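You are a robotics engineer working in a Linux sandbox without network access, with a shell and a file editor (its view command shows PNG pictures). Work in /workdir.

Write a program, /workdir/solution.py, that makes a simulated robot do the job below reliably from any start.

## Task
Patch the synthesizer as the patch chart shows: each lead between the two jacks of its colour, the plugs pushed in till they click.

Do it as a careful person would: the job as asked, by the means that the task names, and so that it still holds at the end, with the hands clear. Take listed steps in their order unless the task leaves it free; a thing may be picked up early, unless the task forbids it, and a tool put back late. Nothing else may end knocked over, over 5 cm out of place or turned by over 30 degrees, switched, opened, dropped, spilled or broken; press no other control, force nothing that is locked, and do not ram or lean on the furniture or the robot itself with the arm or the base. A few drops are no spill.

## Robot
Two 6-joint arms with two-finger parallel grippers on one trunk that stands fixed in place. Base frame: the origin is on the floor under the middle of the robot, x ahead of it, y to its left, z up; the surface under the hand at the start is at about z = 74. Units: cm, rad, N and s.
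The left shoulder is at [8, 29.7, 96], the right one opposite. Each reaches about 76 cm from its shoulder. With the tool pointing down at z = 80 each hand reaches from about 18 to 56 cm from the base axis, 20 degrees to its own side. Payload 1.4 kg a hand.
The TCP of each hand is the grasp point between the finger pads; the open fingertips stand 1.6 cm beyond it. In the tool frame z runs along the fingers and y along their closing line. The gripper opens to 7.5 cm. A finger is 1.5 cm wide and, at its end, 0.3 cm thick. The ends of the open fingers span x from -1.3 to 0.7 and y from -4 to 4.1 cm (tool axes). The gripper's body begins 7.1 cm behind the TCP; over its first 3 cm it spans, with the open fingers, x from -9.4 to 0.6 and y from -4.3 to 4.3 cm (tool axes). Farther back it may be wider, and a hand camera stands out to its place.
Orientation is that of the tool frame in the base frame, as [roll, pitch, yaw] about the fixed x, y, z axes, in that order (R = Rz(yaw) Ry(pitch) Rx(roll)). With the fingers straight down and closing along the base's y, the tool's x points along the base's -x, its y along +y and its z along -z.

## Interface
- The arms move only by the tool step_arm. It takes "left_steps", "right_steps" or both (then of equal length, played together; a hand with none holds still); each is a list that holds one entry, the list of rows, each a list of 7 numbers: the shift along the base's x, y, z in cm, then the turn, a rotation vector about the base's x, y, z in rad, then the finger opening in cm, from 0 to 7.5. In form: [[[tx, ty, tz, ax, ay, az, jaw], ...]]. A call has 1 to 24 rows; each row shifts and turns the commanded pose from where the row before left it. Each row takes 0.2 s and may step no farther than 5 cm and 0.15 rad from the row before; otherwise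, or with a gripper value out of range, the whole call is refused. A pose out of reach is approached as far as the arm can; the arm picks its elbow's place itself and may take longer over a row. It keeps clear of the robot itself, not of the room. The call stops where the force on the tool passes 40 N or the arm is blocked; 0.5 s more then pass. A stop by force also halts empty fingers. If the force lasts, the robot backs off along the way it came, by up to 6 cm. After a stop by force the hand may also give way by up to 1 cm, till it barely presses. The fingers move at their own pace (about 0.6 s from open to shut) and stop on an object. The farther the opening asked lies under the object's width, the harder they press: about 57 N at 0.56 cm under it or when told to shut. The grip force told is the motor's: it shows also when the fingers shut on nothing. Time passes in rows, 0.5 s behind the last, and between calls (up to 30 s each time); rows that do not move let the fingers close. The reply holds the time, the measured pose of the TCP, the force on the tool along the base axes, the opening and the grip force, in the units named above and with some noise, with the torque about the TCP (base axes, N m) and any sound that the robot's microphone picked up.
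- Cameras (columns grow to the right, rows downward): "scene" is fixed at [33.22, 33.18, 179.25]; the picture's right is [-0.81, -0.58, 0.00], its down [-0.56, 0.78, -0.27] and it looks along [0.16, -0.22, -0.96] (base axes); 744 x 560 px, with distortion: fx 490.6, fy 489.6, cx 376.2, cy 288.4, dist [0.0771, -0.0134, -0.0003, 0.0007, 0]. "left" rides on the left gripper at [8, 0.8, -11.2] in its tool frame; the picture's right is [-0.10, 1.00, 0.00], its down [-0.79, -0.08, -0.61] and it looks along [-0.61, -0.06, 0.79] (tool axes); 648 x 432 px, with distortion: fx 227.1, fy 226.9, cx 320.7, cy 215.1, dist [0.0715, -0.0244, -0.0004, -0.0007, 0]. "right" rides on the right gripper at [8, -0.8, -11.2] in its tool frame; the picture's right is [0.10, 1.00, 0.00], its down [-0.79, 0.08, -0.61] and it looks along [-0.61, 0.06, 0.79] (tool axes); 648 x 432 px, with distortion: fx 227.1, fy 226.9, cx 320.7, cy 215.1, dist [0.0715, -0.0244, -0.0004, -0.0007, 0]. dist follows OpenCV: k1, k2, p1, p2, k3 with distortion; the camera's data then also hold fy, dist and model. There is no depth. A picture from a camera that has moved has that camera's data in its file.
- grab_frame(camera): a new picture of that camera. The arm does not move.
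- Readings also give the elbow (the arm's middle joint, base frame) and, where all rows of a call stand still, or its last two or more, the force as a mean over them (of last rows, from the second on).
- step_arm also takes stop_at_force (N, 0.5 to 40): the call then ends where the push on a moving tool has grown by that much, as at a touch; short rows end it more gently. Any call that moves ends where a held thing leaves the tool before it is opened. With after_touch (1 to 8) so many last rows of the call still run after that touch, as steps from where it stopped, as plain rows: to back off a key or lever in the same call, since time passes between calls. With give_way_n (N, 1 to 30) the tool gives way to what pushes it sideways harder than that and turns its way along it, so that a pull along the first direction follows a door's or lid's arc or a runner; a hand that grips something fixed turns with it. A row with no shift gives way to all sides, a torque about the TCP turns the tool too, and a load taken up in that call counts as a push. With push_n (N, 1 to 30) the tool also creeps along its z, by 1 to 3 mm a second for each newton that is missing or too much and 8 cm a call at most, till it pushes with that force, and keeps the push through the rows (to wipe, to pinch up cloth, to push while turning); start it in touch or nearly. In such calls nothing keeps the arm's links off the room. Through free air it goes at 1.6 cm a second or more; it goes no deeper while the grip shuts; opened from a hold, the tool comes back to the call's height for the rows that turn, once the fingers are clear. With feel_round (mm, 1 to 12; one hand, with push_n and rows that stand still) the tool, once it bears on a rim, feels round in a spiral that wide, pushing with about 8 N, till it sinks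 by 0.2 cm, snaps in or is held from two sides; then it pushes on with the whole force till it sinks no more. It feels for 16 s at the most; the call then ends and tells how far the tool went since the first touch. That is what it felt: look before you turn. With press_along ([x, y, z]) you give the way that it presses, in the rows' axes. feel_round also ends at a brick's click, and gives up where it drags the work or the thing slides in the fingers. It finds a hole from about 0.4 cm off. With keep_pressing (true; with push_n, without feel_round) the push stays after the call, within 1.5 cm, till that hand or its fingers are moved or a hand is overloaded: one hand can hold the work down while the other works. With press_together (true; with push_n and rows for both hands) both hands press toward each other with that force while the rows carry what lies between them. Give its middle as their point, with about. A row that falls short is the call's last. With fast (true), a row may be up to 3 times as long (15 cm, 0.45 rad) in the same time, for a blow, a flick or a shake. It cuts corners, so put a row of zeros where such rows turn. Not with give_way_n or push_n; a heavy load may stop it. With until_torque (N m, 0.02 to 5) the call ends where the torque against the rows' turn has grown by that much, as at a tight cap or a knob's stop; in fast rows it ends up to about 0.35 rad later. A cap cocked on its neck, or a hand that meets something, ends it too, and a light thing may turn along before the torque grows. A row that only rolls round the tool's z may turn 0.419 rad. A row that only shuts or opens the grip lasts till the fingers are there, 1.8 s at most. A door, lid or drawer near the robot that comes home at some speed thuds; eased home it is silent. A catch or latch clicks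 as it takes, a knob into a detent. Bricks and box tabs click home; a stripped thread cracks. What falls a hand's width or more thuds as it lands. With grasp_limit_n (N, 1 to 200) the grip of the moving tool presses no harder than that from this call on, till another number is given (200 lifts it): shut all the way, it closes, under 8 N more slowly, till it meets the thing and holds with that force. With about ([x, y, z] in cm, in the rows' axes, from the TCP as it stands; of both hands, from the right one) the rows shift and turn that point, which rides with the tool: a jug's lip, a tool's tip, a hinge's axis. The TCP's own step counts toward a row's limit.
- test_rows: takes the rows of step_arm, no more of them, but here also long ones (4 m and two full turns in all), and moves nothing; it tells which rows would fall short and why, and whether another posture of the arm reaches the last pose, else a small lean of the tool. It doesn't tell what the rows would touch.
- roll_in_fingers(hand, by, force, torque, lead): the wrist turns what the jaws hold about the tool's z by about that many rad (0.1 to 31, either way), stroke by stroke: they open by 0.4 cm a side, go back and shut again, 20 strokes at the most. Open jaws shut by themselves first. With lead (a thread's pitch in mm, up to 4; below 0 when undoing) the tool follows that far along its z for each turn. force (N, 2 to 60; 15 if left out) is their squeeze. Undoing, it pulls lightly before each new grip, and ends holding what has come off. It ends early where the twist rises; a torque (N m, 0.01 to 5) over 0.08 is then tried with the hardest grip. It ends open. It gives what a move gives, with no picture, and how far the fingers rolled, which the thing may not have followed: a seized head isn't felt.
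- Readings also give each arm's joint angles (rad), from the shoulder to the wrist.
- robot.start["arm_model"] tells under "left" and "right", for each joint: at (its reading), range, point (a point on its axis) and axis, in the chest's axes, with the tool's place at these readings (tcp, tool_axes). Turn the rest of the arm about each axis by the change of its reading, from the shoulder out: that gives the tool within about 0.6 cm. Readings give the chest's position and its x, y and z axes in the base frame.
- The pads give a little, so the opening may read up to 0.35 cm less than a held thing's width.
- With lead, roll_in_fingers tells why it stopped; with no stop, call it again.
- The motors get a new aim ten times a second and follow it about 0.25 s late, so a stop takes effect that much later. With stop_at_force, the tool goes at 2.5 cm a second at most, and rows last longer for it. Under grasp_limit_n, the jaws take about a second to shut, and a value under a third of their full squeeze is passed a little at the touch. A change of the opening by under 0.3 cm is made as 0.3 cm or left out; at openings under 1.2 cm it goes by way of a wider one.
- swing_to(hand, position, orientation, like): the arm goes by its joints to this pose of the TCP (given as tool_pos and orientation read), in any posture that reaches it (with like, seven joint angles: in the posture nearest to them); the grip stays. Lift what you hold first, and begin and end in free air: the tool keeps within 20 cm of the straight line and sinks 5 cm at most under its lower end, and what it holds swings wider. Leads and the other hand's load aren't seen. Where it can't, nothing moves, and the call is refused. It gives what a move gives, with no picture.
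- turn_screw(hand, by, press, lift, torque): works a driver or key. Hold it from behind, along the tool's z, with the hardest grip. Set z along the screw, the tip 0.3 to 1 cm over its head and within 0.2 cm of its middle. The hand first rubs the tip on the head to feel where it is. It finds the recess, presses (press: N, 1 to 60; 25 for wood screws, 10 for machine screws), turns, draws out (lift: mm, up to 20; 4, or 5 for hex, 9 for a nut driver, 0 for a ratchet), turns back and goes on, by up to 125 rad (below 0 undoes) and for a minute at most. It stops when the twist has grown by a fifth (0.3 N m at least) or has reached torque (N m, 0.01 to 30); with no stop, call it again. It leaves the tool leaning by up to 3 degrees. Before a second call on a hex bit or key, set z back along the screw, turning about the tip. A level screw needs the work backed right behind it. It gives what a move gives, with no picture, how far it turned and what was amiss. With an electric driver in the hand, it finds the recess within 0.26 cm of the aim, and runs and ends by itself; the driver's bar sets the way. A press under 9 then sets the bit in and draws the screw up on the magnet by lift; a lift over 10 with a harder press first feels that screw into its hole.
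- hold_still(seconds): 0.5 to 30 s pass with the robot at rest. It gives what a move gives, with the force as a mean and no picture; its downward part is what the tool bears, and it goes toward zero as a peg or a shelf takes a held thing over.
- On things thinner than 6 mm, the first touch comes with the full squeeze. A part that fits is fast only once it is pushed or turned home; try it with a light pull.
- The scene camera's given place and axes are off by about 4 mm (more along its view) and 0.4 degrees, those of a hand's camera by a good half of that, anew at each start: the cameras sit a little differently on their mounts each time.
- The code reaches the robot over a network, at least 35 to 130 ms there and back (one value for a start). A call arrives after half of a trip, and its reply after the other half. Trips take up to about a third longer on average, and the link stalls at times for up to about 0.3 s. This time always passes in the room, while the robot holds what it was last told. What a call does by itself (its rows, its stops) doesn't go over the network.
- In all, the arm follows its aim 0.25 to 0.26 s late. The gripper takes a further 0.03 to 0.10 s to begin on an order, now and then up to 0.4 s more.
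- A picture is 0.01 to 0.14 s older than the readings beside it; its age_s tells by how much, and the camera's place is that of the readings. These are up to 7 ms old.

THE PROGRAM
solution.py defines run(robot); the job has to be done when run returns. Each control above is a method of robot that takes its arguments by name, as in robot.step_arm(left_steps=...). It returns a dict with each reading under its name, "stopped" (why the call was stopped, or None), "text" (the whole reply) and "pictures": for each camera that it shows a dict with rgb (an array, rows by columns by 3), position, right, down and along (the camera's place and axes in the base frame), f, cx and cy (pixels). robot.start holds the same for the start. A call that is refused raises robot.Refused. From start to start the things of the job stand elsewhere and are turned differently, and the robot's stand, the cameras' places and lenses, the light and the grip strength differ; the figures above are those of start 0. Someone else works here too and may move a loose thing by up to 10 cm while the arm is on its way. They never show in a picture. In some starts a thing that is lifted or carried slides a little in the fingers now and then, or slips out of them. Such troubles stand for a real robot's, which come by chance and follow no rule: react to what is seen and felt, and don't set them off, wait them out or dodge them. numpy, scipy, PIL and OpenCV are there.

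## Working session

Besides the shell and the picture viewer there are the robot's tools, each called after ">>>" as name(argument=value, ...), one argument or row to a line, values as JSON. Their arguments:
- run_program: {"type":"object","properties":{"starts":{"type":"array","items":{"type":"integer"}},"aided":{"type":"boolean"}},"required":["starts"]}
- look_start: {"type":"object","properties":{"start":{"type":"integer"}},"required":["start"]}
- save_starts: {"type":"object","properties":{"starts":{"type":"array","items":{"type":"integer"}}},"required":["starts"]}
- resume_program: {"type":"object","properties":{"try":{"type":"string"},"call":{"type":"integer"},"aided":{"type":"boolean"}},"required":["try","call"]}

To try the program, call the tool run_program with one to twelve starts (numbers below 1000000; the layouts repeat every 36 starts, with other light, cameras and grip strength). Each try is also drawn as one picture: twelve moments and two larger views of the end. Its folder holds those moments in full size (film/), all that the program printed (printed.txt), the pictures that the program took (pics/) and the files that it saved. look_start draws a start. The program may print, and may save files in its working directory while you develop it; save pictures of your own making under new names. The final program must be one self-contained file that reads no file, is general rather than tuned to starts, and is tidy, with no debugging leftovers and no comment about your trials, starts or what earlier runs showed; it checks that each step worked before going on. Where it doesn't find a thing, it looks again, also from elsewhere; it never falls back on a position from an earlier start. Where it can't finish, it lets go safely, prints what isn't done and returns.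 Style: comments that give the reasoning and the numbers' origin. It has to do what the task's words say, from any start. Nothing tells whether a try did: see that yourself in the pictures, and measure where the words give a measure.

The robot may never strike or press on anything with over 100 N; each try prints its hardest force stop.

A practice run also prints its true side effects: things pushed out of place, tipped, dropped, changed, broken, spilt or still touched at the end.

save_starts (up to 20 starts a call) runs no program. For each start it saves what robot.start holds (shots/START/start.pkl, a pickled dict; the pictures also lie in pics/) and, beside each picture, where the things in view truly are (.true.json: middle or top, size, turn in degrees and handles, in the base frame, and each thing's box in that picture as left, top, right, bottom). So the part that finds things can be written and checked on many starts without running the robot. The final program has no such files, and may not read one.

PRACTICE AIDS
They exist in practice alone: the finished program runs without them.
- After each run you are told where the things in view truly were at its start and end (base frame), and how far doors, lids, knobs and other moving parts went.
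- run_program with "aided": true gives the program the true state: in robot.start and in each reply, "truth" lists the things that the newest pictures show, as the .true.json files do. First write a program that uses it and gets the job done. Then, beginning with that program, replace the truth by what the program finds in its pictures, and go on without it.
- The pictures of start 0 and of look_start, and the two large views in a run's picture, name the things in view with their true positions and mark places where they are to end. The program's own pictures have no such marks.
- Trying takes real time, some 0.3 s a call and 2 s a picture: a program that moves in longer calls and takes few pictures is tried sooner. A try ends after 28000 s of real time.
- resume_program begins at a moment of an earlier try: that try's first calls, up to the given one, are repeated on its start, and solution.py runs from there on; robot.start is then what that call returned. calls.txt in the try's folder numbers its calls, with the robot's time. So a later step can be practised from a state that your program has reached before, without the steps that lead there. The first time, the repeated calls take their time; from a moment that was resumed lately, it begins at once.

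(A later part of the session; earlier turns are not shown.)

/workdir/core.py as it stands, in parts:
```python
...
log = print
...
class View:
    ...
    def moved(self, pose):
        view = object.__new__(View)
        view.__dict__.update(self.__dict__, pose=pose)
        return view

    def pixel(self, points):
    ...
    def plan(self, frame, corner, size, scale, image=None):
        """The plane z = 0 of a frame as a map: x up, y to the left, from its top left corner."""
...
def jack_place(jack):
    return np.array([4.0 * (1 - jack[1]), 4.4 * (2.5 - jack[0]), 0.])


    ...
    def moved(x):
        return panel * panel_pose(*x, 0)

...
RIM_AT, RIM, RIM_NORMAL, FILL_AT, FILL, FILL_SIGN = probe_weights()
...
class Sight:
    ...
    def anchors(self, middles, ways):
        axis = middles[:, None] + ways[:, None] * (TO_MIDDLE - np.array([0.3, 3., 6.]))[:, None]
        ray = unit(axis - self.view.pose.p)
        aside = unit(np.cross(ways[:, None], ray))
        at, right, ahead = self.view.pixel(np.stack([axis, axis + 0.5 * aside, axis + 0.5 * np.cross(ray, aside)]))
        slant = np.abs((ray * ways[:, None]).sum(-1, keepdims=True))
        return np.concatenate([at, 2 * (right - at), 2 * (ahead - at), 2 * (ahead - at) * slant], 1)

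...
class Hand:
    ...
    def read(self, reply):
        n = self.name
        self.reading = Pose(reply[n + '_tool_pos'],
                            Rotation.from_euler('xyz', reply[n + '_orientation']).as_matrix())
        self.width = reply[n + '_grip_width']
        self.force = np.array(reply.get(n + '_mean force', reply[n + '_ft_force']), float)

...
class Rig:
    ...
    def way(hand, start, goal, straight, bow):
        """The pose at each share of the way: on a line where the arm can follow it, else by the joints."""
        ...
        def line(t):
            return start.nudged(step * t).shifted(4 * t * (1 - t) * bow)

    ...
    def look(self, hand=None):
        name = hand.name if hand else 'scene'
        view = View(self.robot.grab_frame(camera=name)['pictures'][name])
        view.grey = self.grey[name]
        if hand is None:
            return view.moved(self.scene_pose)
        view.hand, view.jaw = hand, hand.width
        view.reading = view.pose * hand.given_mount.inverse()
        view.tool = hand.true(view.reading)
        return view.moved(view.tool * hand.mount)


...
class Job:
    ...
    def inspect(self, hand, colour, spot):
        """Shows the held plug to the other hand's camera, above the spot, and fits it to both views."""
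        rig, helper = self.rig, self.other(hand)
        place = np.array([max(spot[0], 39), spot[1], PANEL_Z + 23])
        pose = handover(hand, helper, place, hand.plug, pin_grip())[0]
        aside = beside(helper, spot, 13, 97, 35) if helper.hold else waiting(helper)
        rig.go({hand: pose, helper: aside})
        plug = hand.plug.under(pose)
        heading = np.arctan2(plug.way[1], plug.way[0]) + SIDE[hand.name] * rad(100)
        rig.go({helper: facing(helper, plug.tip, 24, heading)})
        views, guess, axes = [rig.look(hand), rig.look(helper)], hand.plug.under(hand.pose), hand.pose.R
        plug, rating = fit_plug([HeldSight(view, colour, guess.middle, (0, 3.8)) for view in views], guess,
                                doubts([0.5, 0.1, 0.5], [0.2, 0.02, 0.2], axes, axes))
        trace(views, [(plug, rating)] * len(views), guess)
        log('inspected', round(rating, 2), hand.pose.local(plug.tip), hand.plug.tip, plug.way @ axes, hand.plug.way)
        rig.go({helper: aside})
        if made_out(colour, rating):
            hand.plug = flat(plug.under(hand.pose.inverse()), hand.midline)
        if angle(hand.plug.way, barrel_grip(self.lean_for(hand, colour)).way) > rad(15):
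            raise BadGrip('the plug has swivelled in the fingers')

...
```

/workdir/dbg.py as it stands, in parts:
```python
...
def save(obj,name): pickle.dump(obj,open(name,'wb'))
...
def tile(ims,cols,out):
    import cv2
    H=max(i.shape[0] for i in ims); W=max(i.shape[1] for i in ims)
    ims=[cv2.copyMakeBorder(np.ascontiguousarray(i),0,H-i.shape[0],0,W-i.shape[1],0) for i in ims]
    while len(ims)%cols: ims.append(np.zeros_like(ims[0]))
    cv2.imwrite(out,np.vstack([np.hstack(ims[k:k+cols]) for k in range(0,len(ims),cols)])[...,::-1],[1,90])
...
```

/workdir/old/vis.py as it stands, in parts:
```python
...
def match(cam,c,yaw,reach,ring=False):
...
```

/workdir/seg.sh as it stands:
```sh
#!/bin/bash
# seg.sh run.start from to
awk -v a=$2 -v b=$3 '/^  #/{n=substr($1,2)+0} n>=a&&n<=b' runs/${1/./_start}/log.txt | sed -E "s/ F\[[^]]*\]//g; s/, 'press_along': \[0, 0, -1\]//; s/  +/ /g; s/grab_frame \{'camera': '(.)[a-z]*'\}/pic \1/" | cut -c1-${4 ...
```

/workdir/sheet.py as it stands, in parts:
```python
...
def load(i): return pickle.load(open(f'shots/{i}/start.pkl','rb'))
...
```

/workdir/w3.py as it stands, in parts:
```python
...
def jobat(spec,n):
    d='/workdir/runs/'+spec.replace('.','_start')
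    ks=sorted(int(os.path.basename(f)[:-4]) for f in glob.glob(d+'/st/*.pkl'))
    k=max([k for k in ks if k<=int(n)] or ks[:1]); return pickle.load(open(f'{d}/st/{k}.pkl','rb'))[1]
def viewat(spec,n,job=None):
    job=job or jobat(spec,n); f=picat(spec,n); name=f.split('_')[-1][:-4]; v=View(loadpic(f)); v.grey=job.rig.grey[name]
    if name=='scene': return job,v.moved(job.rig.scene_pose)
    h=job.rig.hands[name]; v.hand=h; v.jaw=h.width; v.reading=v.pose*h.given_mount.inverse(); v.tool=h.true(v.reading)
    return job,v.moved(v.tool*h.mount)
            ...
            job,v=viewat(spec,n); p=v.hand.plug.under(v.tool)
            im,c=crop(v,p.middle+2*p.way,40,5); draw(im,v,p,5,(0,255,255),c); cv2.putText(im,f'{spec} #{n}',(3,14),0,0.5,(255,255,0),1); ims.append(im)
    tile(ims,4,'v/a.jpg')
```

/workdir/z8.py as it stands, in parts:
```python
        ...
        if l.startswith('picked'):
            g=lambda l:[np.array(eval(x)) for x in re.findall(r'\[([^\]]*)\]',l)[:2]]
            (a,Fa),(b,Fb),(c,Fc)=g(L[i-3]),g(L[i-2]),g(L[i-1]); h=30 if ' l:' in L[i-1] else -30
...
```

View /workdir/v/a.jpg

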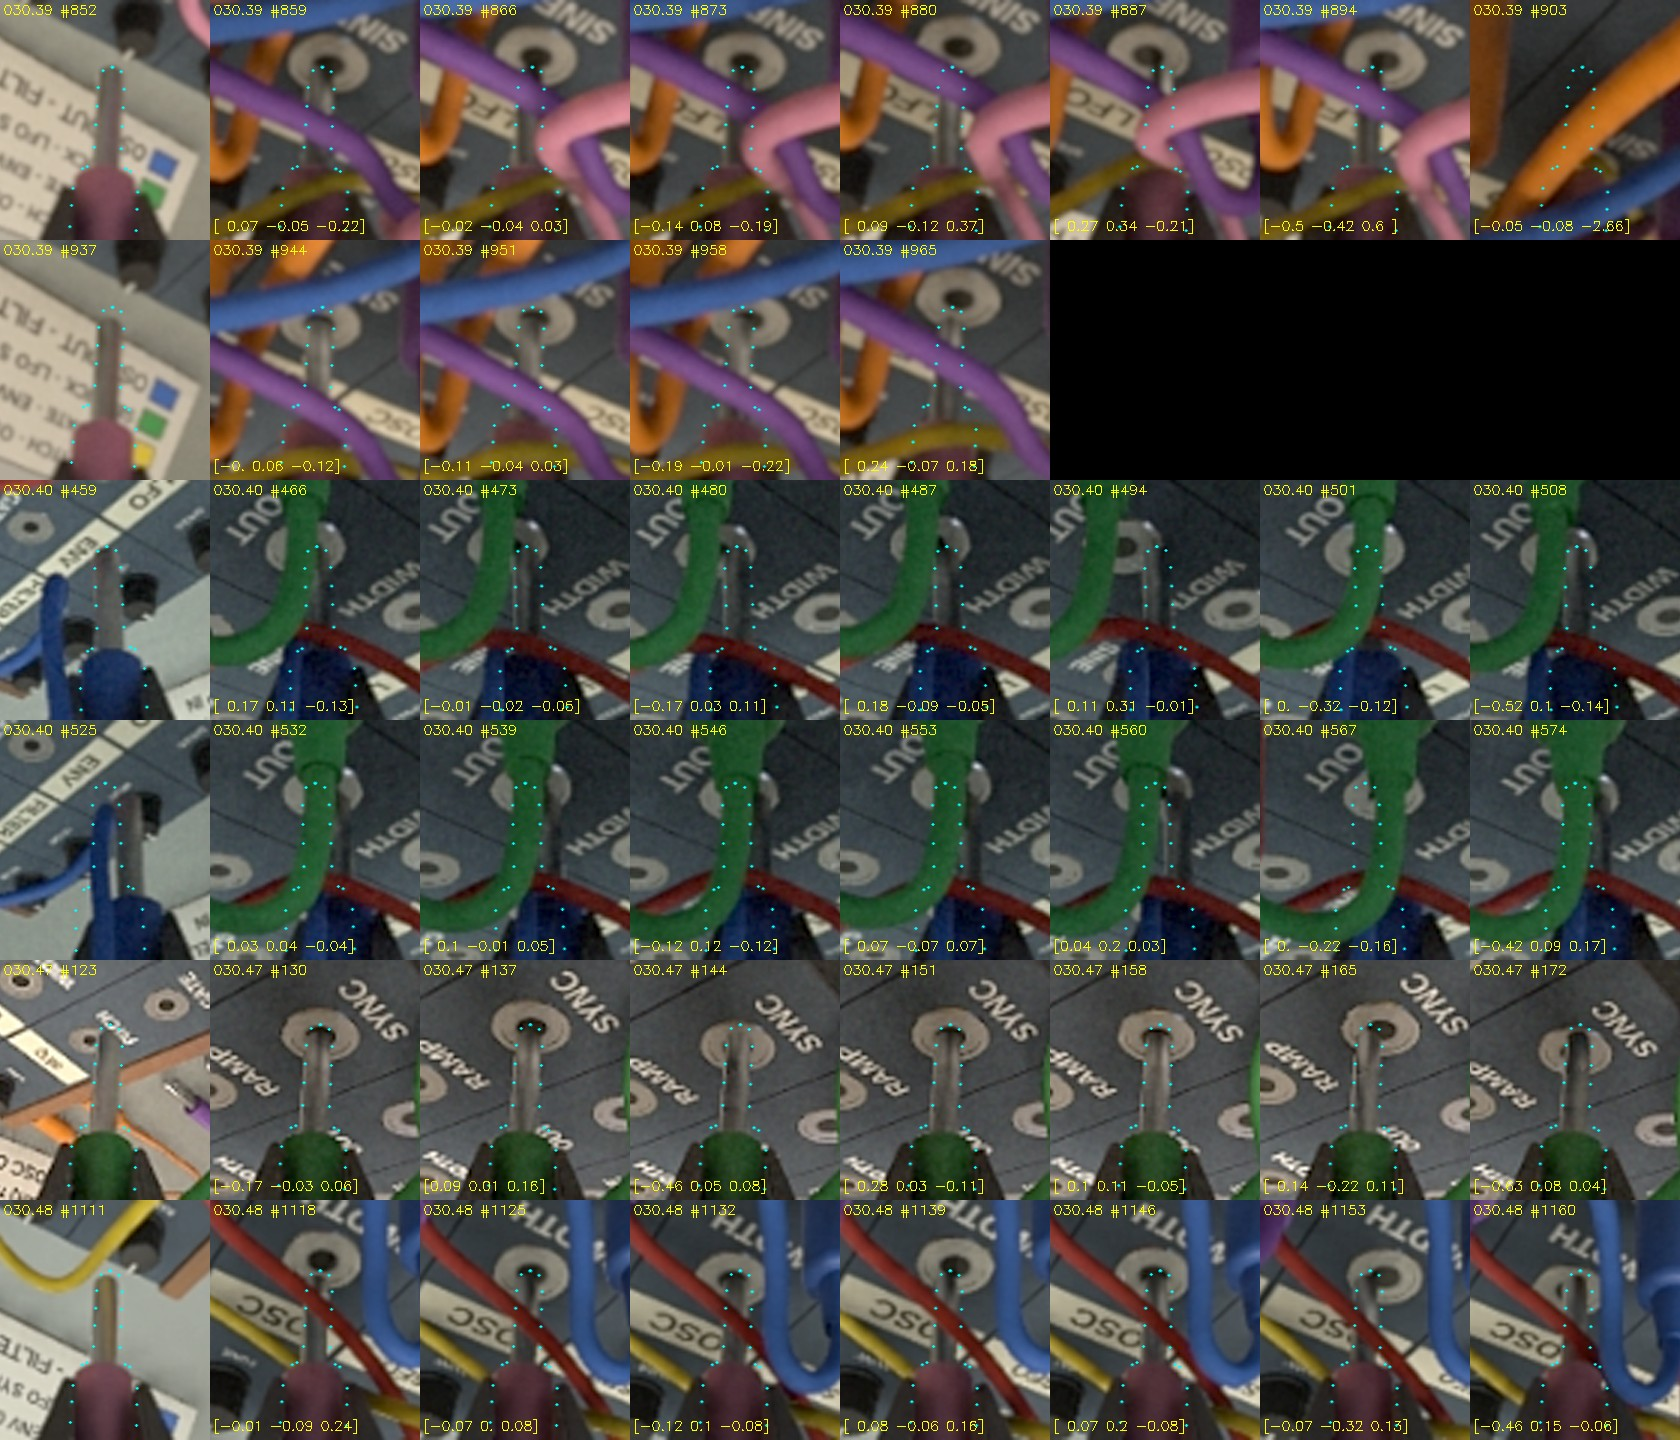

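```bash
cd /workdir && grep -h -B1 -A2 feel_round runs/02[0-3]_start*/log.txt | sed -E "s/ F\[[^]]*\]//g; s/, 'press_along': \[0, 0, -1\]//; s/  +/ /g" | cut -c1-260 | head -70; grep -h '^taken' runs/030_start*/log.txt | awk '{print $2}' | sort | uniq -c | tr '\n' ' '; ./seg.sh 030.40 445 470 130
```

```text
before push [-0.05 0.04 0.58]
 #58 105.1 r:[51.32, 6.57, 83.25] w1.25 {'push_n': 15, 'feel_round': 5} {'stopped': 'stopped in row 2 (right hand): it sank and bears again, or is held from two sides; the commanded pose is now the measured one', 'the right tool went since the first touch': [0
pushed [ 0.06 -0.05 -2.04] 
 #59 106.3 r:[51.24, 6.49, 85.83] w1.25 
--
before push [0.17 0.16 0.82]
 #65 129.4 r:[51.7, 7.17, 83.17] w1.25 {'push_n': 15, 'feel_round': 5} {'right hand out of reach, approached as far as the arm can': 'row 2 (row 2: the arm is stretched; short by 0.0 cm and 0.0 rad)', 'the right tool went since the first touch': [0.01, 0.05, -
pushed [ 0.17 0.28 -2.17] 
--
before push [-0.01 0.12 0.71]
 #79 122.5 r:[51.43, 6.25, 84.36] w1.25 {'push_n': 22, 'feel_round': 5} {'the right tool went since the first touc': '[0.03, -0.35, -0.13]'}
pushed [ 0.52 0.26 -0.64] 
 #80 123.7 r:[50.14, 4.76, 85.25] w1.25 
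--
before push [-0.11 -0.05 0.39]
 #86 145.8 r:[51.51, 6.94, 81.73] w1.25 {'push_n': 22, 'feel_round': 5} {'stopped': 'stopped in row 2 (right hand): it sank and bears again, or is held from two sides; the commanded pose is now the measured one', 'the right tool went since the first touc': '[0
pushed [ 0.2 0.27 -3.18] snap
 #87 147.0 r:[51.49, 7.02, 81.58] w2.77 
--
before push [0. 0.08 0.53]
 #106 173.1 r:[50.99, 2.28, 81.76] w1.25 {'push_n': 22, 'feel_round': 5} {'stopped': 'stopped in row 2 (right hand): it sank and bears again, or is held from two sides; the commanded pose is now the measured one', 'the right tool went since the first touc': '[
pushed [ 0.01 0.02 -3.13] snap
 #107 174.3 r:[50.94, 2.25, 81.54] w2.77 
--
before push [-0.09 0.09 0.52]
 #58 100.1 r:[44.2, 12.31, 81.66] w1.25 {'push_n': 22, 'feel_round': 5} {'stopped': 'stopped in row 2 (right hand): it sank and bears again, or is held from two sides; the commanded pose is now the measured one', 'the right tool went since the first touc': '[0
pushed [ 0.13 0.09 -3.01] snap
 #59 101.3 r:[44.27, 12.34, 81.56] w2.77 
--
before push [0.03 0.01 0.51]
 #79 130.7 r:[43.06, 3.3, 81.78] w1.25 {'push_n': 22, 'feel_round': 5} {'stopped': 'stopped in row 2 (right hand): it sank and bears again, or is held from two sides; the commanded pose is now the measured one', 'the right tool went since the first touc': '[0.
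pushed [-0.02 -0.01 -3.12] snap
 #80 131.9 r:[43.03, 3.27, 81.65] w2.77 
--
before push [-0.02 -0.08 0.4 ]
 #136 235.5 l:[40.29, -11.45, 85.19] w1.25 {'push_n': 22, 'feel_round': 5} {'the left tool went since the first touch': '[-0.19, -0.1, -0.02]'}
pushed [-0.31 -0.47 -0.15] 
 #137 236.7 l:[39.92, -10.85, 87.5] w1.25 
--
before push [-0.1 0.03 0.38]
 #150 264.2 l:[40.75, -11.12, 82.59] w1.25 {'push_n': 22, 'feel_round': 5} {'stopped': 'stopped in row 2 (left hand): it sank and bears again, or is held from two sides; the commanded pose is now the measured one', 'the left tool went since the first touch': '
pushed [-0.11 0.26 -2.69] 
 #151 267.2 l:[40.6, -10.99, 81.45] w1.25 {'push_n': 30} {'heard': 'snap'}
--
before push [ 0.02 -0.09 0.64]
 #169 308.9 l:[45.88, -3.26, 83.0] w1.25 {'push_n': 22, 'feel_round': 5} {'the left tool went since the first touch': '[-0.07, -0.08, -0.15]'}
pushed [-0.27 -0.43 -2.23] 
 #170 311.9 l:[45.75, -3.14, 82.22] w1.25 {'push_n': 30} 
--
before push [-0.09 -0. 0.63]
 #183 334.2 l:[46.12, -2.91, 82.08] w1.25 {'push_n': 22, 'feel_round': 5} {'stopped': 'stopped in row 2 (left hand): it sank and bears again, or is held from two sides; the commanded pose is now the measured one', 'the left tool went since the first touch': '[
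pushed [-0.26 0.07 -2.89] snap
 #184 335.4 l:[46.1, -2.86, 81.81] w2.74 
--
before push [0.06 0.06 0.63]
 #48 93.9 r:[44.82, 5.73, 84.24] w1.25 {'push_n': 22, 'feel_round': 5} {'the right tool went since the first touc': '[-0.12, 0.2, 0.0]'}
pushed [-0.24 0.38 -0.04] 
 #49 95.1 r:[44.81, 5.83, 86.24] w1.25 
--
before push [-0.01 -0.04 0.48]
 #62 116.8 r:[45.02, 5.12, 81.44] w1.25 {'push_n': 22, 'feel_round': 5} {'stopped': 'stopped in row 2 (right hand): it sank and bears again, or is held from two sides; the commanded pose is now the measured one', 'the right tool went since the first touc': '[0
pushed [-0.02 0.11 -3.16] snap
 #63 118.6 r:[45.07, 5.19, 81.5] w2.77 
--
before push [0.01 0.01 0.46]
 #79 156.2 r:[44.77, 0.79, 84.32] w1.25 {'push_n': 22, 'feel_round': 5} {'the right tool went since the first touc': '[-0.2, -0.12, -0.05]'}
pushed [-0.16 0.03 -0.05] 
 #80 157.4 r:[44.37, 0.36, 86.66] w1.25 
--
before push [-0.03 -0.05 0.51]
      1 1.24      25 1.25      79 1.26      39 1.27       8 1.28       7 1.29       4 1.3  #445 715.6 l:[44.89, -12.71, 81.88] w2.75 
 #446 718.0 l:[42.72, -10.02, 97.19] w2.75 
STATE blue 446 [('left', None), ('right', 'pin')] t 718.0 real 2538
 #447 720.5 l:[35.48, -7.24, 107.14] w3.36 
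 #448 724.5 r:[47.23, -16.06, 98.36] w0.5 
 #449 pic l
in holder 1.24 1 [-3.88 -0.38 2.77] [-3.69 0. 2.34] [ 0.82 -0.02 -0.58] [ 0.85 -0. -0.53]
 #450 726.6 l:[45.22, -13.01, 107.5] w3.36 
 #451 pic l
in holder 1.24 1 [-3.86 -0.31 2.75] [-3.69 0. 2.34] [ 0.82 -0.03 -0.58] [ 0.85 -0. -0.53]
 #452 728.5 l:[44.96, -12.63, 102.96] w3.36 
 #453 729.3 l:[44.9, -12.71, 103.05] w3.36 
 #454 730.1 l:[44.91, -12.71, 103.09] w3.36 
 #455 731.4 l:[44.87, -12.72, 103.08] w1.26 
taken 1.26 [ 2.02 -0.02 4.66] [ 0.5 -0. 0.87] [2.15 0. 4.68]
 #456 732.6 r:[47.28, -16.07, 98.44] w3.0 
 #457 734.0 r:[43.8, -23.07, 98.72] w3.0 
STATE blue 457 [('left', 'barrel'), ('right', None)] t 734.0 real 2588
 #458 737.8 l:[43.68, 0.76, 93.24] w1.26 r:[34.74, -34.56, 107.49] w3.0 
 #459 pic l
synth [31, 31] 0.32
 #460 739.7 l:[43.72, 0.76, 88.38] w1.26 
 #461 pic l
drift 24 [-0.03 -0.19 0.07]
slide 0.92 [ 0.02 -0.13 0. ]
 #462 741.0 l:[43.71, 1.02, 86.52] w1.26 
 #463 pic l
drift 23 [ 0.02 -0.22 0.09]
 #464 742.3 l:[43.82, 0.99, 85.08] w1.26 
 #465 744.3 l:[43.86, 0.96, 84.31] w1.26 {'push_n': 10} 
push 10 0.77
 #466 pic l
drift 21 [ 0.1 -0.22 0.18]
PECK (0, 0) [ 0.17 0.11 -0.13] last error [-0.01 -0.02 -1.42]
 #467 745.7 l:[43.86, 0.99, 88.27] w1.26 
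 #468 pic l
drift 27 [-0.03 -0.16 0.01]
slide 0.9 [ 0.11 -0.31 0.05]
 #469 747.0 l:[43.98, 1.09, 86.84] w1.26 
 #470 pic l
drift 25 [-0. -0.19 0.1 ]
```

```bash
cd /workdir && cat > w5.py <<'E'
# gather the pictures of each first insertion attempt
from w3 import *
import copy
out=[]
for d in sorted(glob.glob('runs/030_start*')):
    spec=d[5:].replace('_start','.'); cur=None; n=0; prev=''
    for l in open(d+'/log.txt'):
        m=re.match(r'  #(\d+)',l)
        if m:
            n=int(m.group(1))
            if 'grab_frame' in l and cur is not None: cur['pics'].append(n)
        if l.startswith('STATE'):
            if cur and cur['pecks']: out.append(cur)
            p=l.split(); cur=dict(spec=spec,n=int(p[2]),colour=p[1],first="'pin'" in l and "'barrel'" in l,hand='left' if "('left', 'barrel')" in l else 'right',pics=[],pecks=[],retry=False)
        if l.startswith('inspected'): cur['retry']=True
        if l.startswith('PECK'): cur['pecks'].append((n,'snap' in l,np.array(re.findall(r'\[([^\]]*)\]',l)[0].split(),float)))
    if cur and cur['pecks']: out.append(cur)
for c in out:
    job=jobat(c['spec'],c['n']); h=job.rig.hands[c['hand']]; c['plug']=h.plug; c['midline']=h.midline; c['views']=[]
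    for n in c['pics']:
        _,v=viewat(c['spec'],n,job)
        if v.hand is not h: continue
        w=v.moved(h.mount); w.hand=None; w.picture=None; w.n=n; w.tool_true=v.tool
        x0,y0=240,190; w.rgb=v.rgb[y0:y0+170,x0:x0+170].copy(); w.c=v.c-[x0,y0]; c['views'].append(w)
save(out,'data/held.pkl'); print(len(out))
E
python3 w5.py; cat > w6.py <<'E'
from dbg import *
from core import *
D=pickle.load(open('data/held.pkl','rb')); D=[c for c in D if not c['retry']]
a,b=int(sys.argv[1]),int(sys.argv[2]); ims=[]
for i,c in list(enumerate(D))[a:b]:
    p=c['plug']; row=[]
    for v in c['views'][:3]:
        u=v.pixel(p.tip).round().astype(int)-[9,10]; im=cv2.resize(v.rgb[u[1]:u[1]+50,u[0]:u[0]+18],None,fx=4,fy=4,interpolation=cv2.INTER_CUBIC); im=np.uint8(255*(im/255.)**0.7)
        s=object.__new__(Sight); s.view=v; R=(RIM@s.anchors(p.middle[None],p.way[None]))[0]
        for y in (R[0,1],R[7,1]): y=int((y-u[1]+.5)*4); cv2.line(im,(0,y),(10,y),(0,255,255),1); cv2.line(im,(61,y),(71,y),(0,255,255),1)
        row.append(im)
    im=np.hstack(row+[np.zeros((200,6,3),np.uint8)]); im=np.vstack([np.zeros((16,im.shape[1],3),np.uint8),im])
    cv2.putText(im,f"{i} {c['spec'][4:]}{c['hand'][0]} n{len(c['pecks'])} z{c['pecks'][0][2][2]:.2f} x{c['pecks'][-1][2][0]:.2f}",(3,12),0,0.42,(255,255,0),1); ims.append(im)
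tile(ims,8,'v/a.jpg')
E
python3 w6.py 0 48
```

```text
178Traceback (most recent call last):
  File "/workdir/w6.py", line 8, in <module>
    u=v.pixel(p.tip).round().astype(int)-[9,10]; im=cv2.resize(v.rgb[u[1]:u[1]+50,u[0]:u[0]+18],None,fx=4,fy=4,interpolation=cv2.INTER_CUBIC); im=np.uint8(255*(im/255.)**0.7)
                                                    ~~~~~~~~~~^^^^^^^^^^^^^^^^^^^^^^^^^^^^^^^^^^^^^^^^^^^^^^^^^^^^^^^^^^^^^^^^^^^^^^^^^^^^^^^
cv2.error: OpenCV(4.12.0) /io/opencv/modules/imgproc/src/resize.cpp:4208: error: (-215:Assertion failed) !ssize.empty() in function 'resize'
```

```bash
cd /workdir && python3 - <<'E'
from dbg import *
from core import *
D=pickle.load(open('data/held.pkl','rb'))
u=np.array([[c['views'][0].pixel(q)+[240,190] for q in (c['plug'].tip,c['plug'].cable_end)] for c in D]); print(u.min(0),u.max(0))
E
```

```text
[[308.63 112.16]
 [311.63 206.15]] [[328.1  157.6 ]
 [327.86 252.12]]
```

```bash
cd /workdir && sed -i 's/x0,y0=240,190/x0,y0=240,80/' w5.py && python3 w5.py && python3 w6.py 0 48
```

```text
178
```

View /workdir/v/a.jpg

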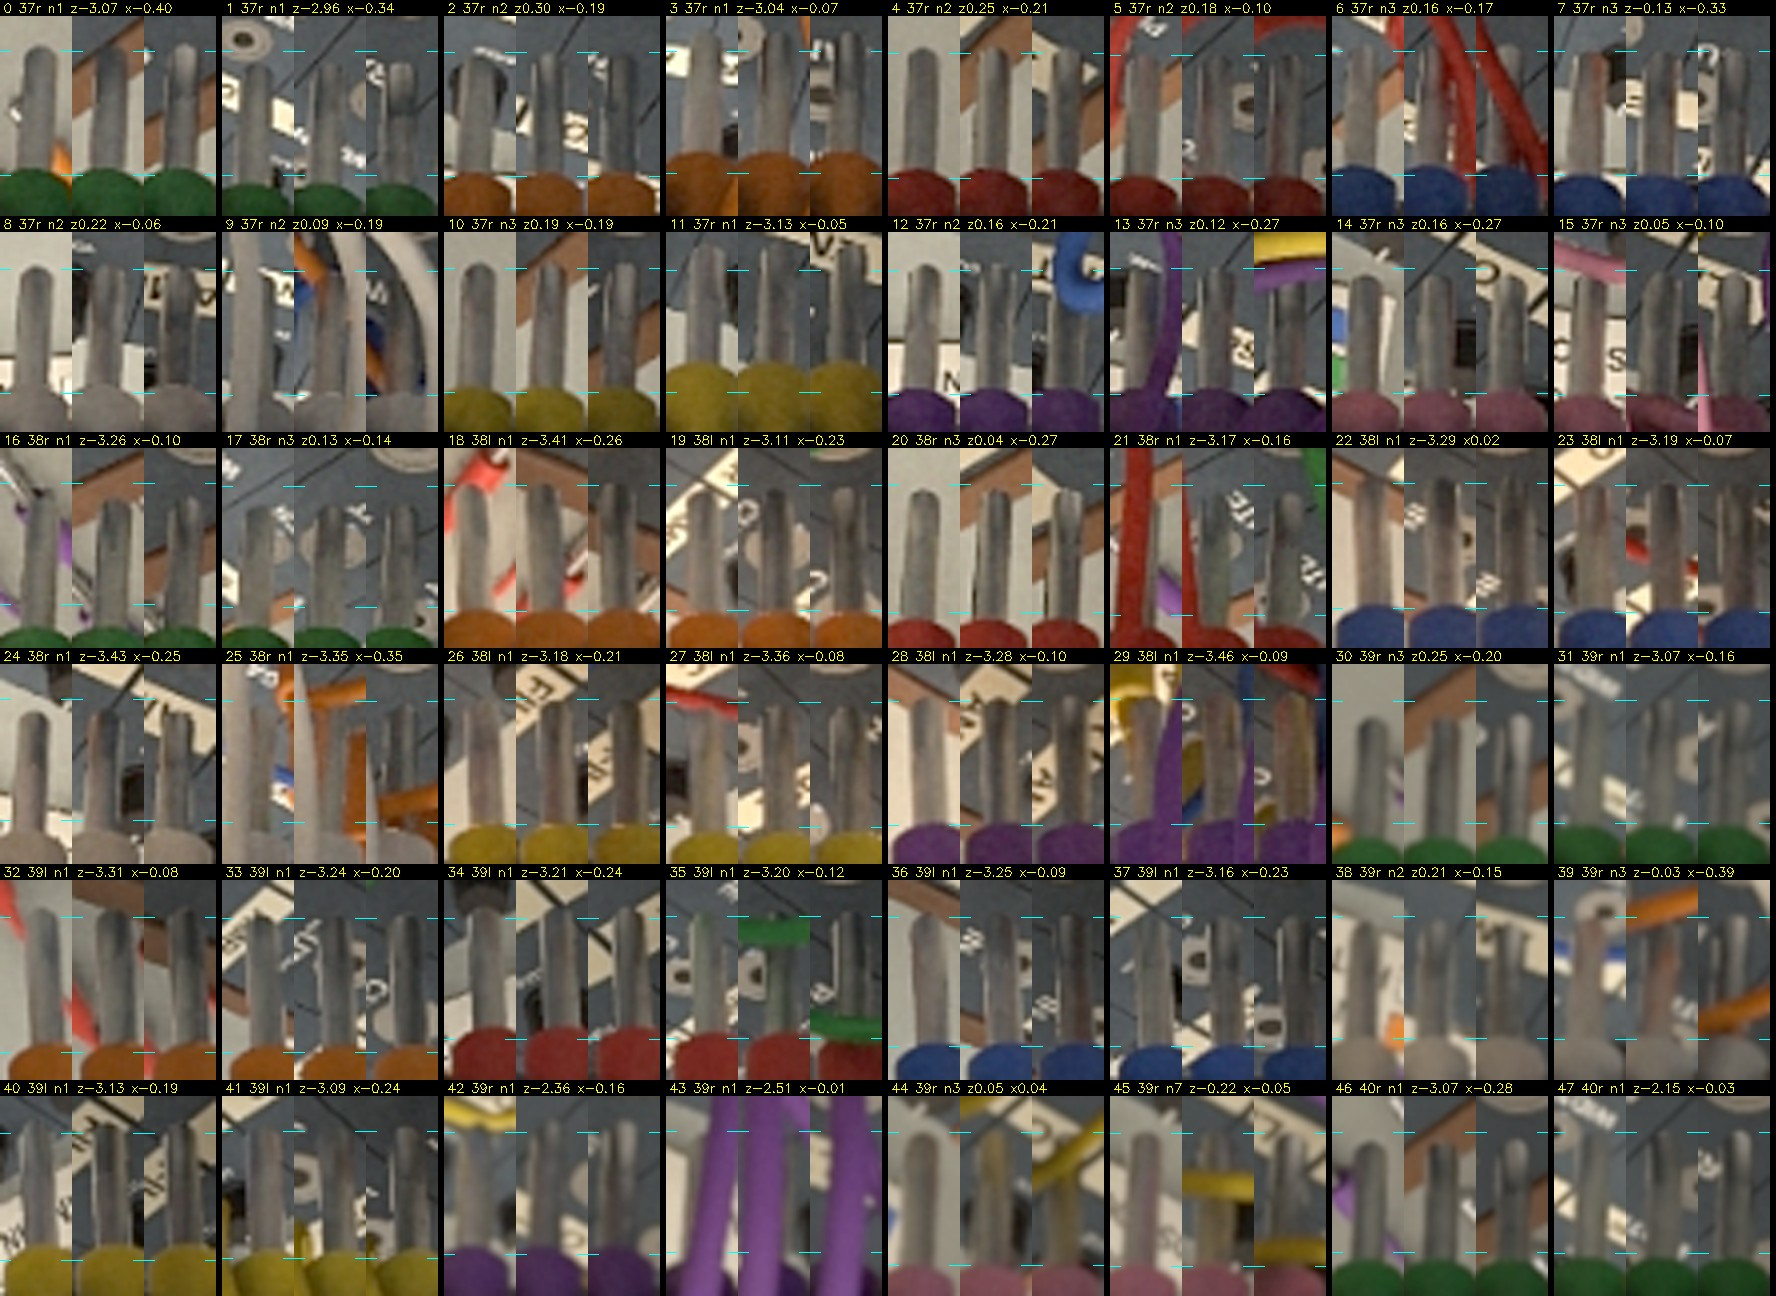

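```bash
cd /workdir && ./seg.sh 030.39 800 822 150; echo; ./seg.sh 030.40 196 245 150 | grep -v -E "pic|drift"; echo; ./seg.sh 030.43 414 436 150
```

```text
 #800 pic r
drift 11 [-0.1 -0.2 -0.18]
 #801 1228.2 r:[49.32, 4.9, 85.02] w1.26 
 #802 1230.2 r:[49.42, 4.98, 82.93] w1.26 {'push_n': 10} 
push 10 2.09
 #803 1232.3 r:[49.37, 4.96, 82.02] w1.26 {'push_n': 20} 
push 20 2.99
 #804 1234.3 r:[49.37, 4.92, 81.05] w1.26 {'push_n': 27} 
push 27 3.96
 #805 pic r
drift 6 [ 0.11 -0.08 0.4 ]
PECK (-0.2, 0) [ 0.04 0.02 -2.77] last error [ 0.22 0.15 -1.65]
 #806 1236.0 r:[49.4, 5.04, 81.65] w1.26 {'push_n': 1} 
 #807 1237.6 r:[49.62, 5.04, 81.79] w2.16 
 #808 1238.6 r:[49.9, 4.9, 81.98] w2.16 
 #809 1239.4 r:[49.72, 5.02, 82.26] w2.16 
 #810 1240.2 r:[49.58, 5.01, 82.44] w2.16 
 #811 1241.5 r:[49.57, 5.02, 82.4] w1.26 
 #812 1244.5 r:[49.53, 4.97, 81.65] w1.26 {'push_n': 27} 
pushed again 
 #813 1246.0 r:[49.63, 5.05, 82.23] w1.26 {'push_n': 1} 
 #814 1247.6 r:[49.66, 5.04, 82.31] w2.16 
 #815 1248.4 r:[49.83, 4.89, 82.15] w2.16 
 #816 1249.3 r:[49.79, 5.06, 82.64] w2.16 
 #817 1250.5 r:[49.79, 5.12, 82.67] w1.26 
 #818 1253.5 r:[49.71, 5.02, 81.96] w1.26 {'push_n': 27} 
pushed again 
pink lead: the plug does not click into OSC WIDTH
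 #819 1255.1 l:[33.58, 20.59, 89.36] w0.5 r:[49.71, 5.02, 81.95] w1.26 {'seconds': 1.0} 
 #820 1256.4 l:[33.56, 20.79, 93.28] w0.5 
 #821 1258.4 r:[49.8, 4.9, 90.61] w1.26 
STATE pink 821 [('left', 'pin'), ('right', 'barrel')] t 1258.4 real 4410
 #822 1261.0 l:[35.56, 18.7, 95.78] w0.5 r:[50.41, 5.36, 101.56] w1.26 

 #196 335.1 l:[45.35, -11.1, 114.06] w0.46 
caught 0.46
STATE orange 196 [('left', 'pin'), ('right', 'barrel')] t 335.1 real 1041
 #197 337.4 l:[37.4, 0.9, 101.18] w0.46 r:[42.37, -9.84, 122.88] w1.26 
 #198 339.2 l:[33.51, 6.07, 90.09] w0.46 r:[43.37, -9.52, 102.2] w1.26 
 #199 340.9 l:[30.84, 9.49, 88.36] w0.46 r:[44.74, -8.73, 93.14] w1.26 
synth [38, 38] 0.15
 #201 342.8 r:[44.75, -8.75, 88.19] w1.26 
slide 1.11 [-0.01 0.01 -0. ]
 #203 344.2 r:[44.8, -8.54, 85.88] w1.26 
 #205 345.4 r:[44.81, -8.46, 84.43] w1.26 
 #206 347.5 r:[44.76, -8.35, 82.18] w1.26 {'push_n': 10} 
push 10 2.25
 #207 349.5 r:[44.72, -8.38, 80.67] w1.26 {'push_n': 20} {'heard': 'snap'}
push 20 3.75
PECK snap (0, 0) [-0.08 0.07 -3.26]
 #208 350.9 r:[44.79, -8.38, 80.91] w1.26 {'push_n': 1} 
 #209 352.1 r:[44.81, -8.33, 80.87] w2.75 
 #210 354.4 r:[44.72, -8.44, 96.65] w2.75 
STATE orange 210 [('left', 'pin'), ('right', None)] t 354.4 real 1127
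 #211 357.0 r:[35.65, -9.79, 105.56] w3.36 
 #212 360.8 l:[47.45, -4.88, 100.43] w0.46 
in holder 1.27 1 [-3.78 0.1 1.17] [-4.27 0. 0.98] [ 0.97 0.01 -0.23] [ 0.97 -0. -0.25]
 #214 362.8 r:[46.68, -7.2, 105.06] w3.36 
in holder 1.26 1 [-4.22 -0.3 0.95] [-4.27 0. 0.98] [ 0.96 -0.02 -0.26] [ 0.97 -0. -0.25]
 #216 364.6 r:[45.7, -7.87, 100.86] w3.36 
 #217 365.5 r:[45.72, -7.8, 100.77] w3.36 
 #218 366.3 r:[45.69, -7.67, 100.77] w3.36 
 #219 367.5 r:[45.77, -7.76, 100.76] w1.26 
taken 1.26 [1.7 0.11 4.92] [0.42 0. 0.91] [1.73 0. 4.89]
 #220 368.7 l:[47.46, -4.89, 100.48] w2.96 
 #221 370.1 l:[42.97, 1.67, 100.43] w2.96 
STATE orange 221 [('left', None), ('right', 'barrel')] t 370.1 real 1174
 #222 374.0 l:[36.66, 33.18, 108.84] w2.96 r:[41.55, -17.51, 92.93] w1.26 
synth [34, 33] 0.33
 #224 375.9 r:[41.53, -17.43, 87.99] w1.26 
slide 0.94 [-0.11 0.04 -0.08]
 #226 377.4 r:[41.47, -17.6, 85.78] w1.26 
 #228 378.6 r:[41.48, -17.57, 84.12] w1.26 
 #229 380.6 r:[41.46, -17.52, 81.94] w1.26 {'push_n': 10} 
push 10 2.18
 #230 382.7 r:[41.44, -17.52, 80.84] w1.26 {'push_n': 20} 
push 20 3.27
 #231 384.7 r:[41.39, -17.56, 80.65] w1.26 {'push_n': 27} 
push 27 3.46
PECK (0, 0) [-0.07 0.12 -2.71] last error [ 0.04 -0.02 -1.59]
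 #233 386.3 r:[41.49, -17.52, 81.05] w1.26 {'push_n': 1} 
 #234 387.7 r:[41.46, -17.51, 81.05] w2.27 
 #235 388.7 r:[41.37, -17.68, 81.63] w2.27 
 #236 389.5 r:[41.44, -17.59, 81.75] w2.27 
 #237 390.8 r:[41.42, -17.5, 81.77] w1.26 
 #238 393.8 r:[41.31, -17.56, 81.16] w1.26 {'push_n': 27} 
pushed again 
 #239 395.2 r:[41.5, -17.49, 81.71] w1.26 {'push_n': 1} 
 #240 396.2 r:[41.51, -17.58, 81.64] w2.27 
 #241 397.0 r:[41.41, -17.78, 81.82] w2.27 
 #242 397.8 r:[41.46, -17.73, 81.97] w2.27 
 #243 398.6 r:[41.52, -17.59, 82.0] w2.27 
 #244 399.9 r:[41.48, -17.47, 82.03] w1.24 
 #245 402.9 r:[41.34, -17.56, 81.42] w1.24 {'push_n': 27} 
pushed again 
orange lead: the plug does not click into AMP LEVEL

 #414 pic l
drift 22 [-0.08 -0.25 0.1 ]
 #415 665.0 l:[38.15, 5.16, 84.64] w1.26 
 #416 667.0 l:[38.05, 5.15, 82.65] w1.26 {'push_n': 10} 
push 10 1.98
 #417 669.1 l:[38.03, 5.14, 81.5] w1.26 {'push_n': 20} 
push 20 3.12
 #418 671.1 l:[38.02, 5.19, 81.32] w1.26 {'push_n': 27} 
push 27 3.3
 #419 pic l
drift 13 [ 0.11 -0.31 0.38]
PECK (0, 0) [-0.03 -0.04 -2.6 ] last error [-0.01 -0.06 -1.41]
 #420 672.7 l:[38.07, 5.08, 81.75] w1.26 {'push_n': 1} 
 #421 673.9 l:[38.31, 5.11, 81.81] w2.23 
 #422 675.0 l:[38.08, 5.08, 82.42] w2.27 
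 #423 675.8 l:[38.27, 5.14, 82.47] w2.27 
 #424 677.0 l:[38.2, 5.03, 82.49] w1.26 
 #425 680.0 l:[38.09, 5.16, 81.91] w1.26 {'push_n': 27} 
pushed again 
 #426 681.4 l:[38.22, 5.04, 82.5] w1.26 {'push_n': 1} 
 #427 682.6 l:[38.25, 5.09, 82.47] w2.23 
 #428 683.5 l:[38.03, 5.09, 82.73] w2.23 
 #429 684.3 l:[38.15, 5.1, 82.81] w2.23 
 #430 685.5 l:[38.13, 5.04, 82.81] w1.26 
 #431 688.6 l:[38.03, 5.08, 82.17] w1.26 {'push_n': 27} 
pushed again 
blue lead: the plug does not click into OSC OUT
 #432 690.2 l:[38.04, 5.08, 82.17] w1.26 r:[36.83, -33.25, 109.25] w2.99 {'seconds': 1.0} 
 #433 692.2 l:[37.7, 5.14, 91.85] w1.26 
 #434 693.2 r:[36.83, -33.25, 109.25] w2.99 
STATE blue 434 [('left', 'barrel'), ('right', None)] t 693.2 real 2538
 #435 695.9 l:[38.57, 4.46, 102.07] w1.26 r:[36.83, -33.25, 109.25] w2.99 
 #436 698.6 r:[32.24, -7.31, 104.81] w2.99 
```

```bash
cd /workdir && cat > w7.py <<'E'
from w3 import *
ims=[]
for a in sys.argv[1:]:
    spec,ns=a.split(':')
    for n in ns.split(','):
        job,v=viewat(spec,n); im=cv2.resize(v.rgb[60:260,220:420],None,fx=2.1,fy=2.1,interpolation=cv2.INTER_CUBIC); im=np.uint8(255*(im/255.)**0.6)
        cv2.putText(im,f'{spec} #{n}',(3,14),0,0.5,(255,255,0),1); ims.append(im)
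tile(ims,4,'v/a.jpg')
E
./seg.sh 030.40 245 290 | grep -B3 PECK | grep pic; ./seg.sh 030.48 905 970 | grep -B3 PECK | grep pic;  ./seg.sh 030.40 600 620 | grep -B3 PECK | grep pic; python3 w7.py 030.39:800,805,900,903 030.40:227,232 030.43:414,419 030.48:926,931,967,972
```

```text
 #264 pic r
 #905 pic r
 #924 pic r
 #953 pic r
 #960 pic r
 #969 pic r
 #605 pic l
 #614 pic l
```

View /workdir/v/a.jpg

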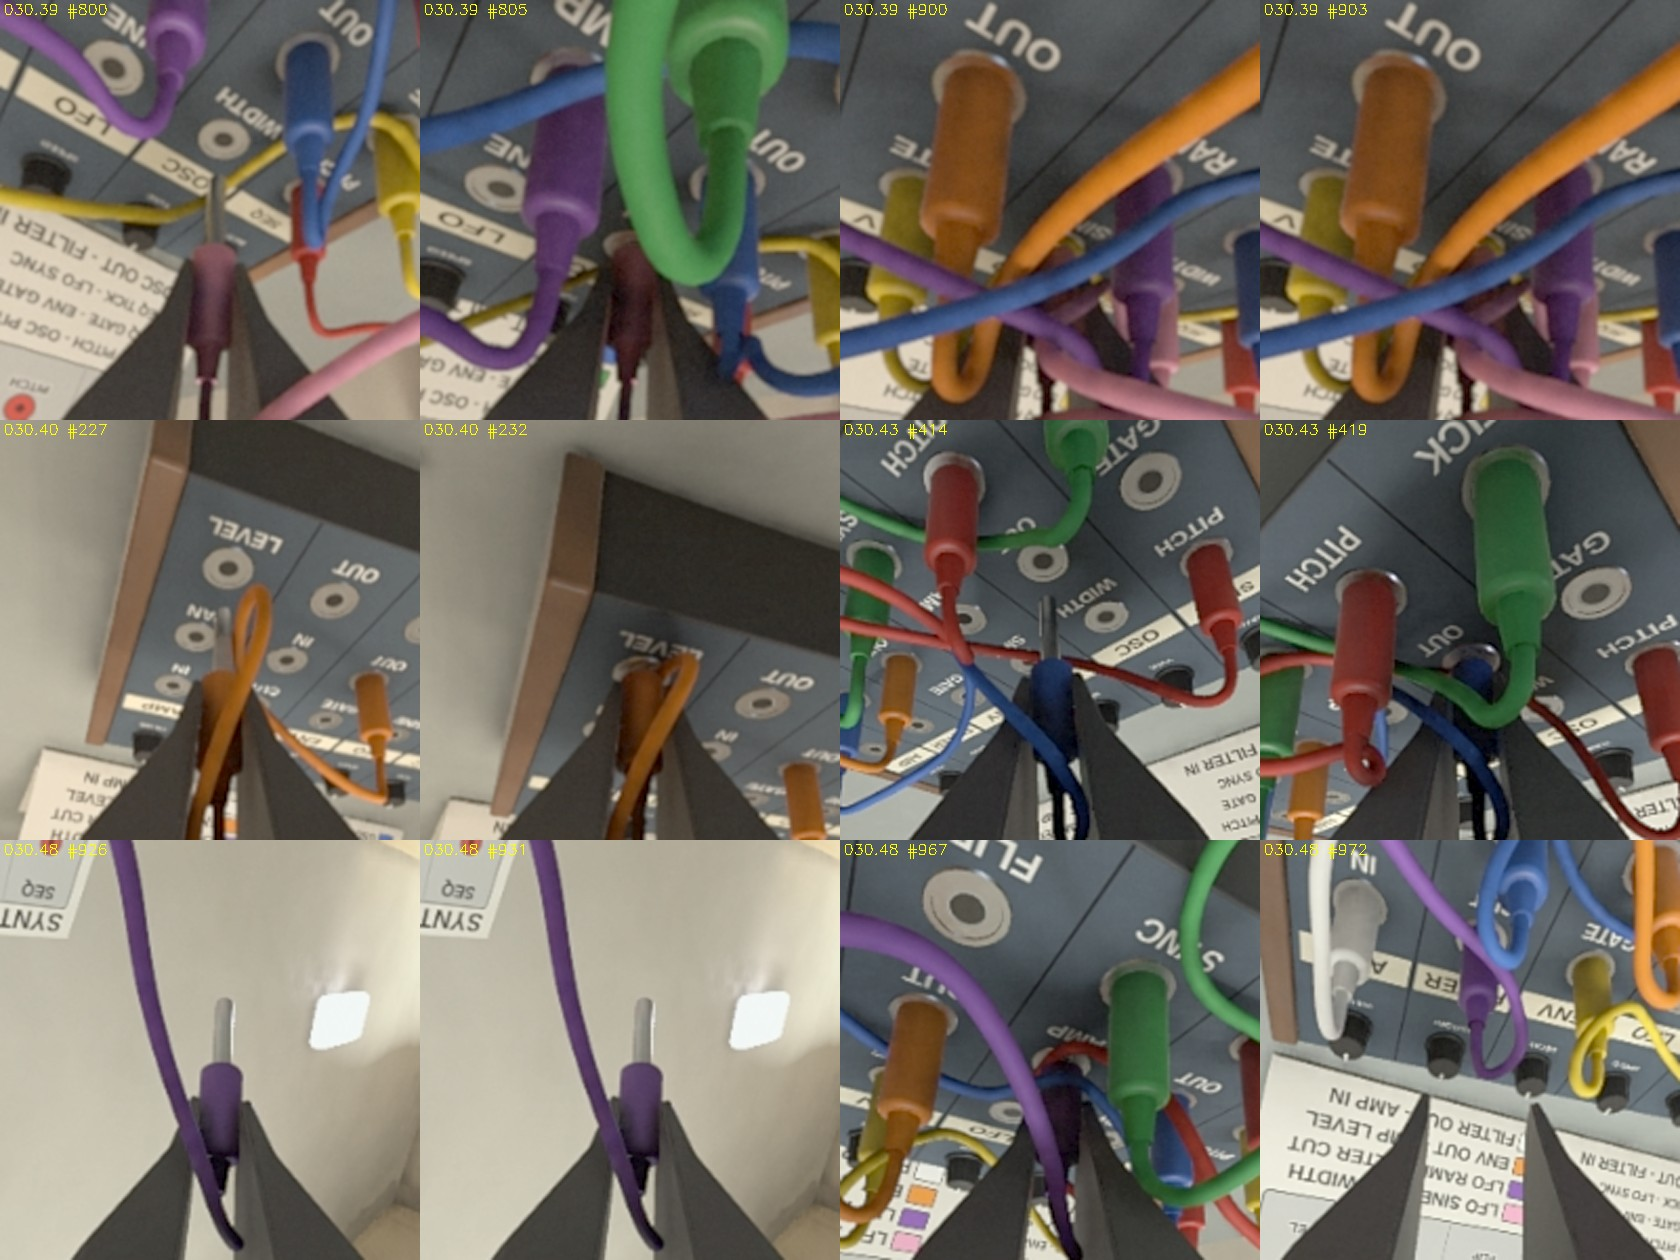

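```bash
cd /workdir && cat > w8.py <<'E'
# plan views of the panel at the start of each lead, from the scene camera
from w3 import *
ims=[]
for spec in sys.argv[1:]:
    d='runs/'+spec.replace('.','_start'); L=open(d+'/log.txt').read().split('\n'); ns=[]; col=None; seen=set()
    for l in L:
        if l.startswith('STATE'): col=l.split()[1]
        m=re.match(r"  #(\d+) grab_frame \{'camera': 'scene",l)
        if m and col and col not in seen: seen.add(col); ns.append((int(m.group(1)),col))
    ns=ns[1:][-8:]
    row=[]
    for n,col in [x for i,x in enumerate(ns) if i in (1,2,4,5,6,7)]:
        job,v=viewat(spec,n); im=v.plan(job.panel,(15,18),(28,36),8); im=np.uint8(255*(im/255.)**0.7)
        for j in job.patch.get(col,[]):
            p=jack_place(j); cv2.circle(im,(int((18-p[1])*8),int((15-p[0])*8)),10,(0,255,255),1)
        cv2.putText(im,f'{spec} {col}',(3,14),0,0.5,(255,255,0),1); row.append(im)
    ims+=row+[np.zeros_like(row[0])]*(6-len(row))
tile(ims,6,'v/a.jpg')
E
python3 w8.py 030.37 030.39 030.42 030.43 030.44 030.45 030.47
```

```text
(no output)
```

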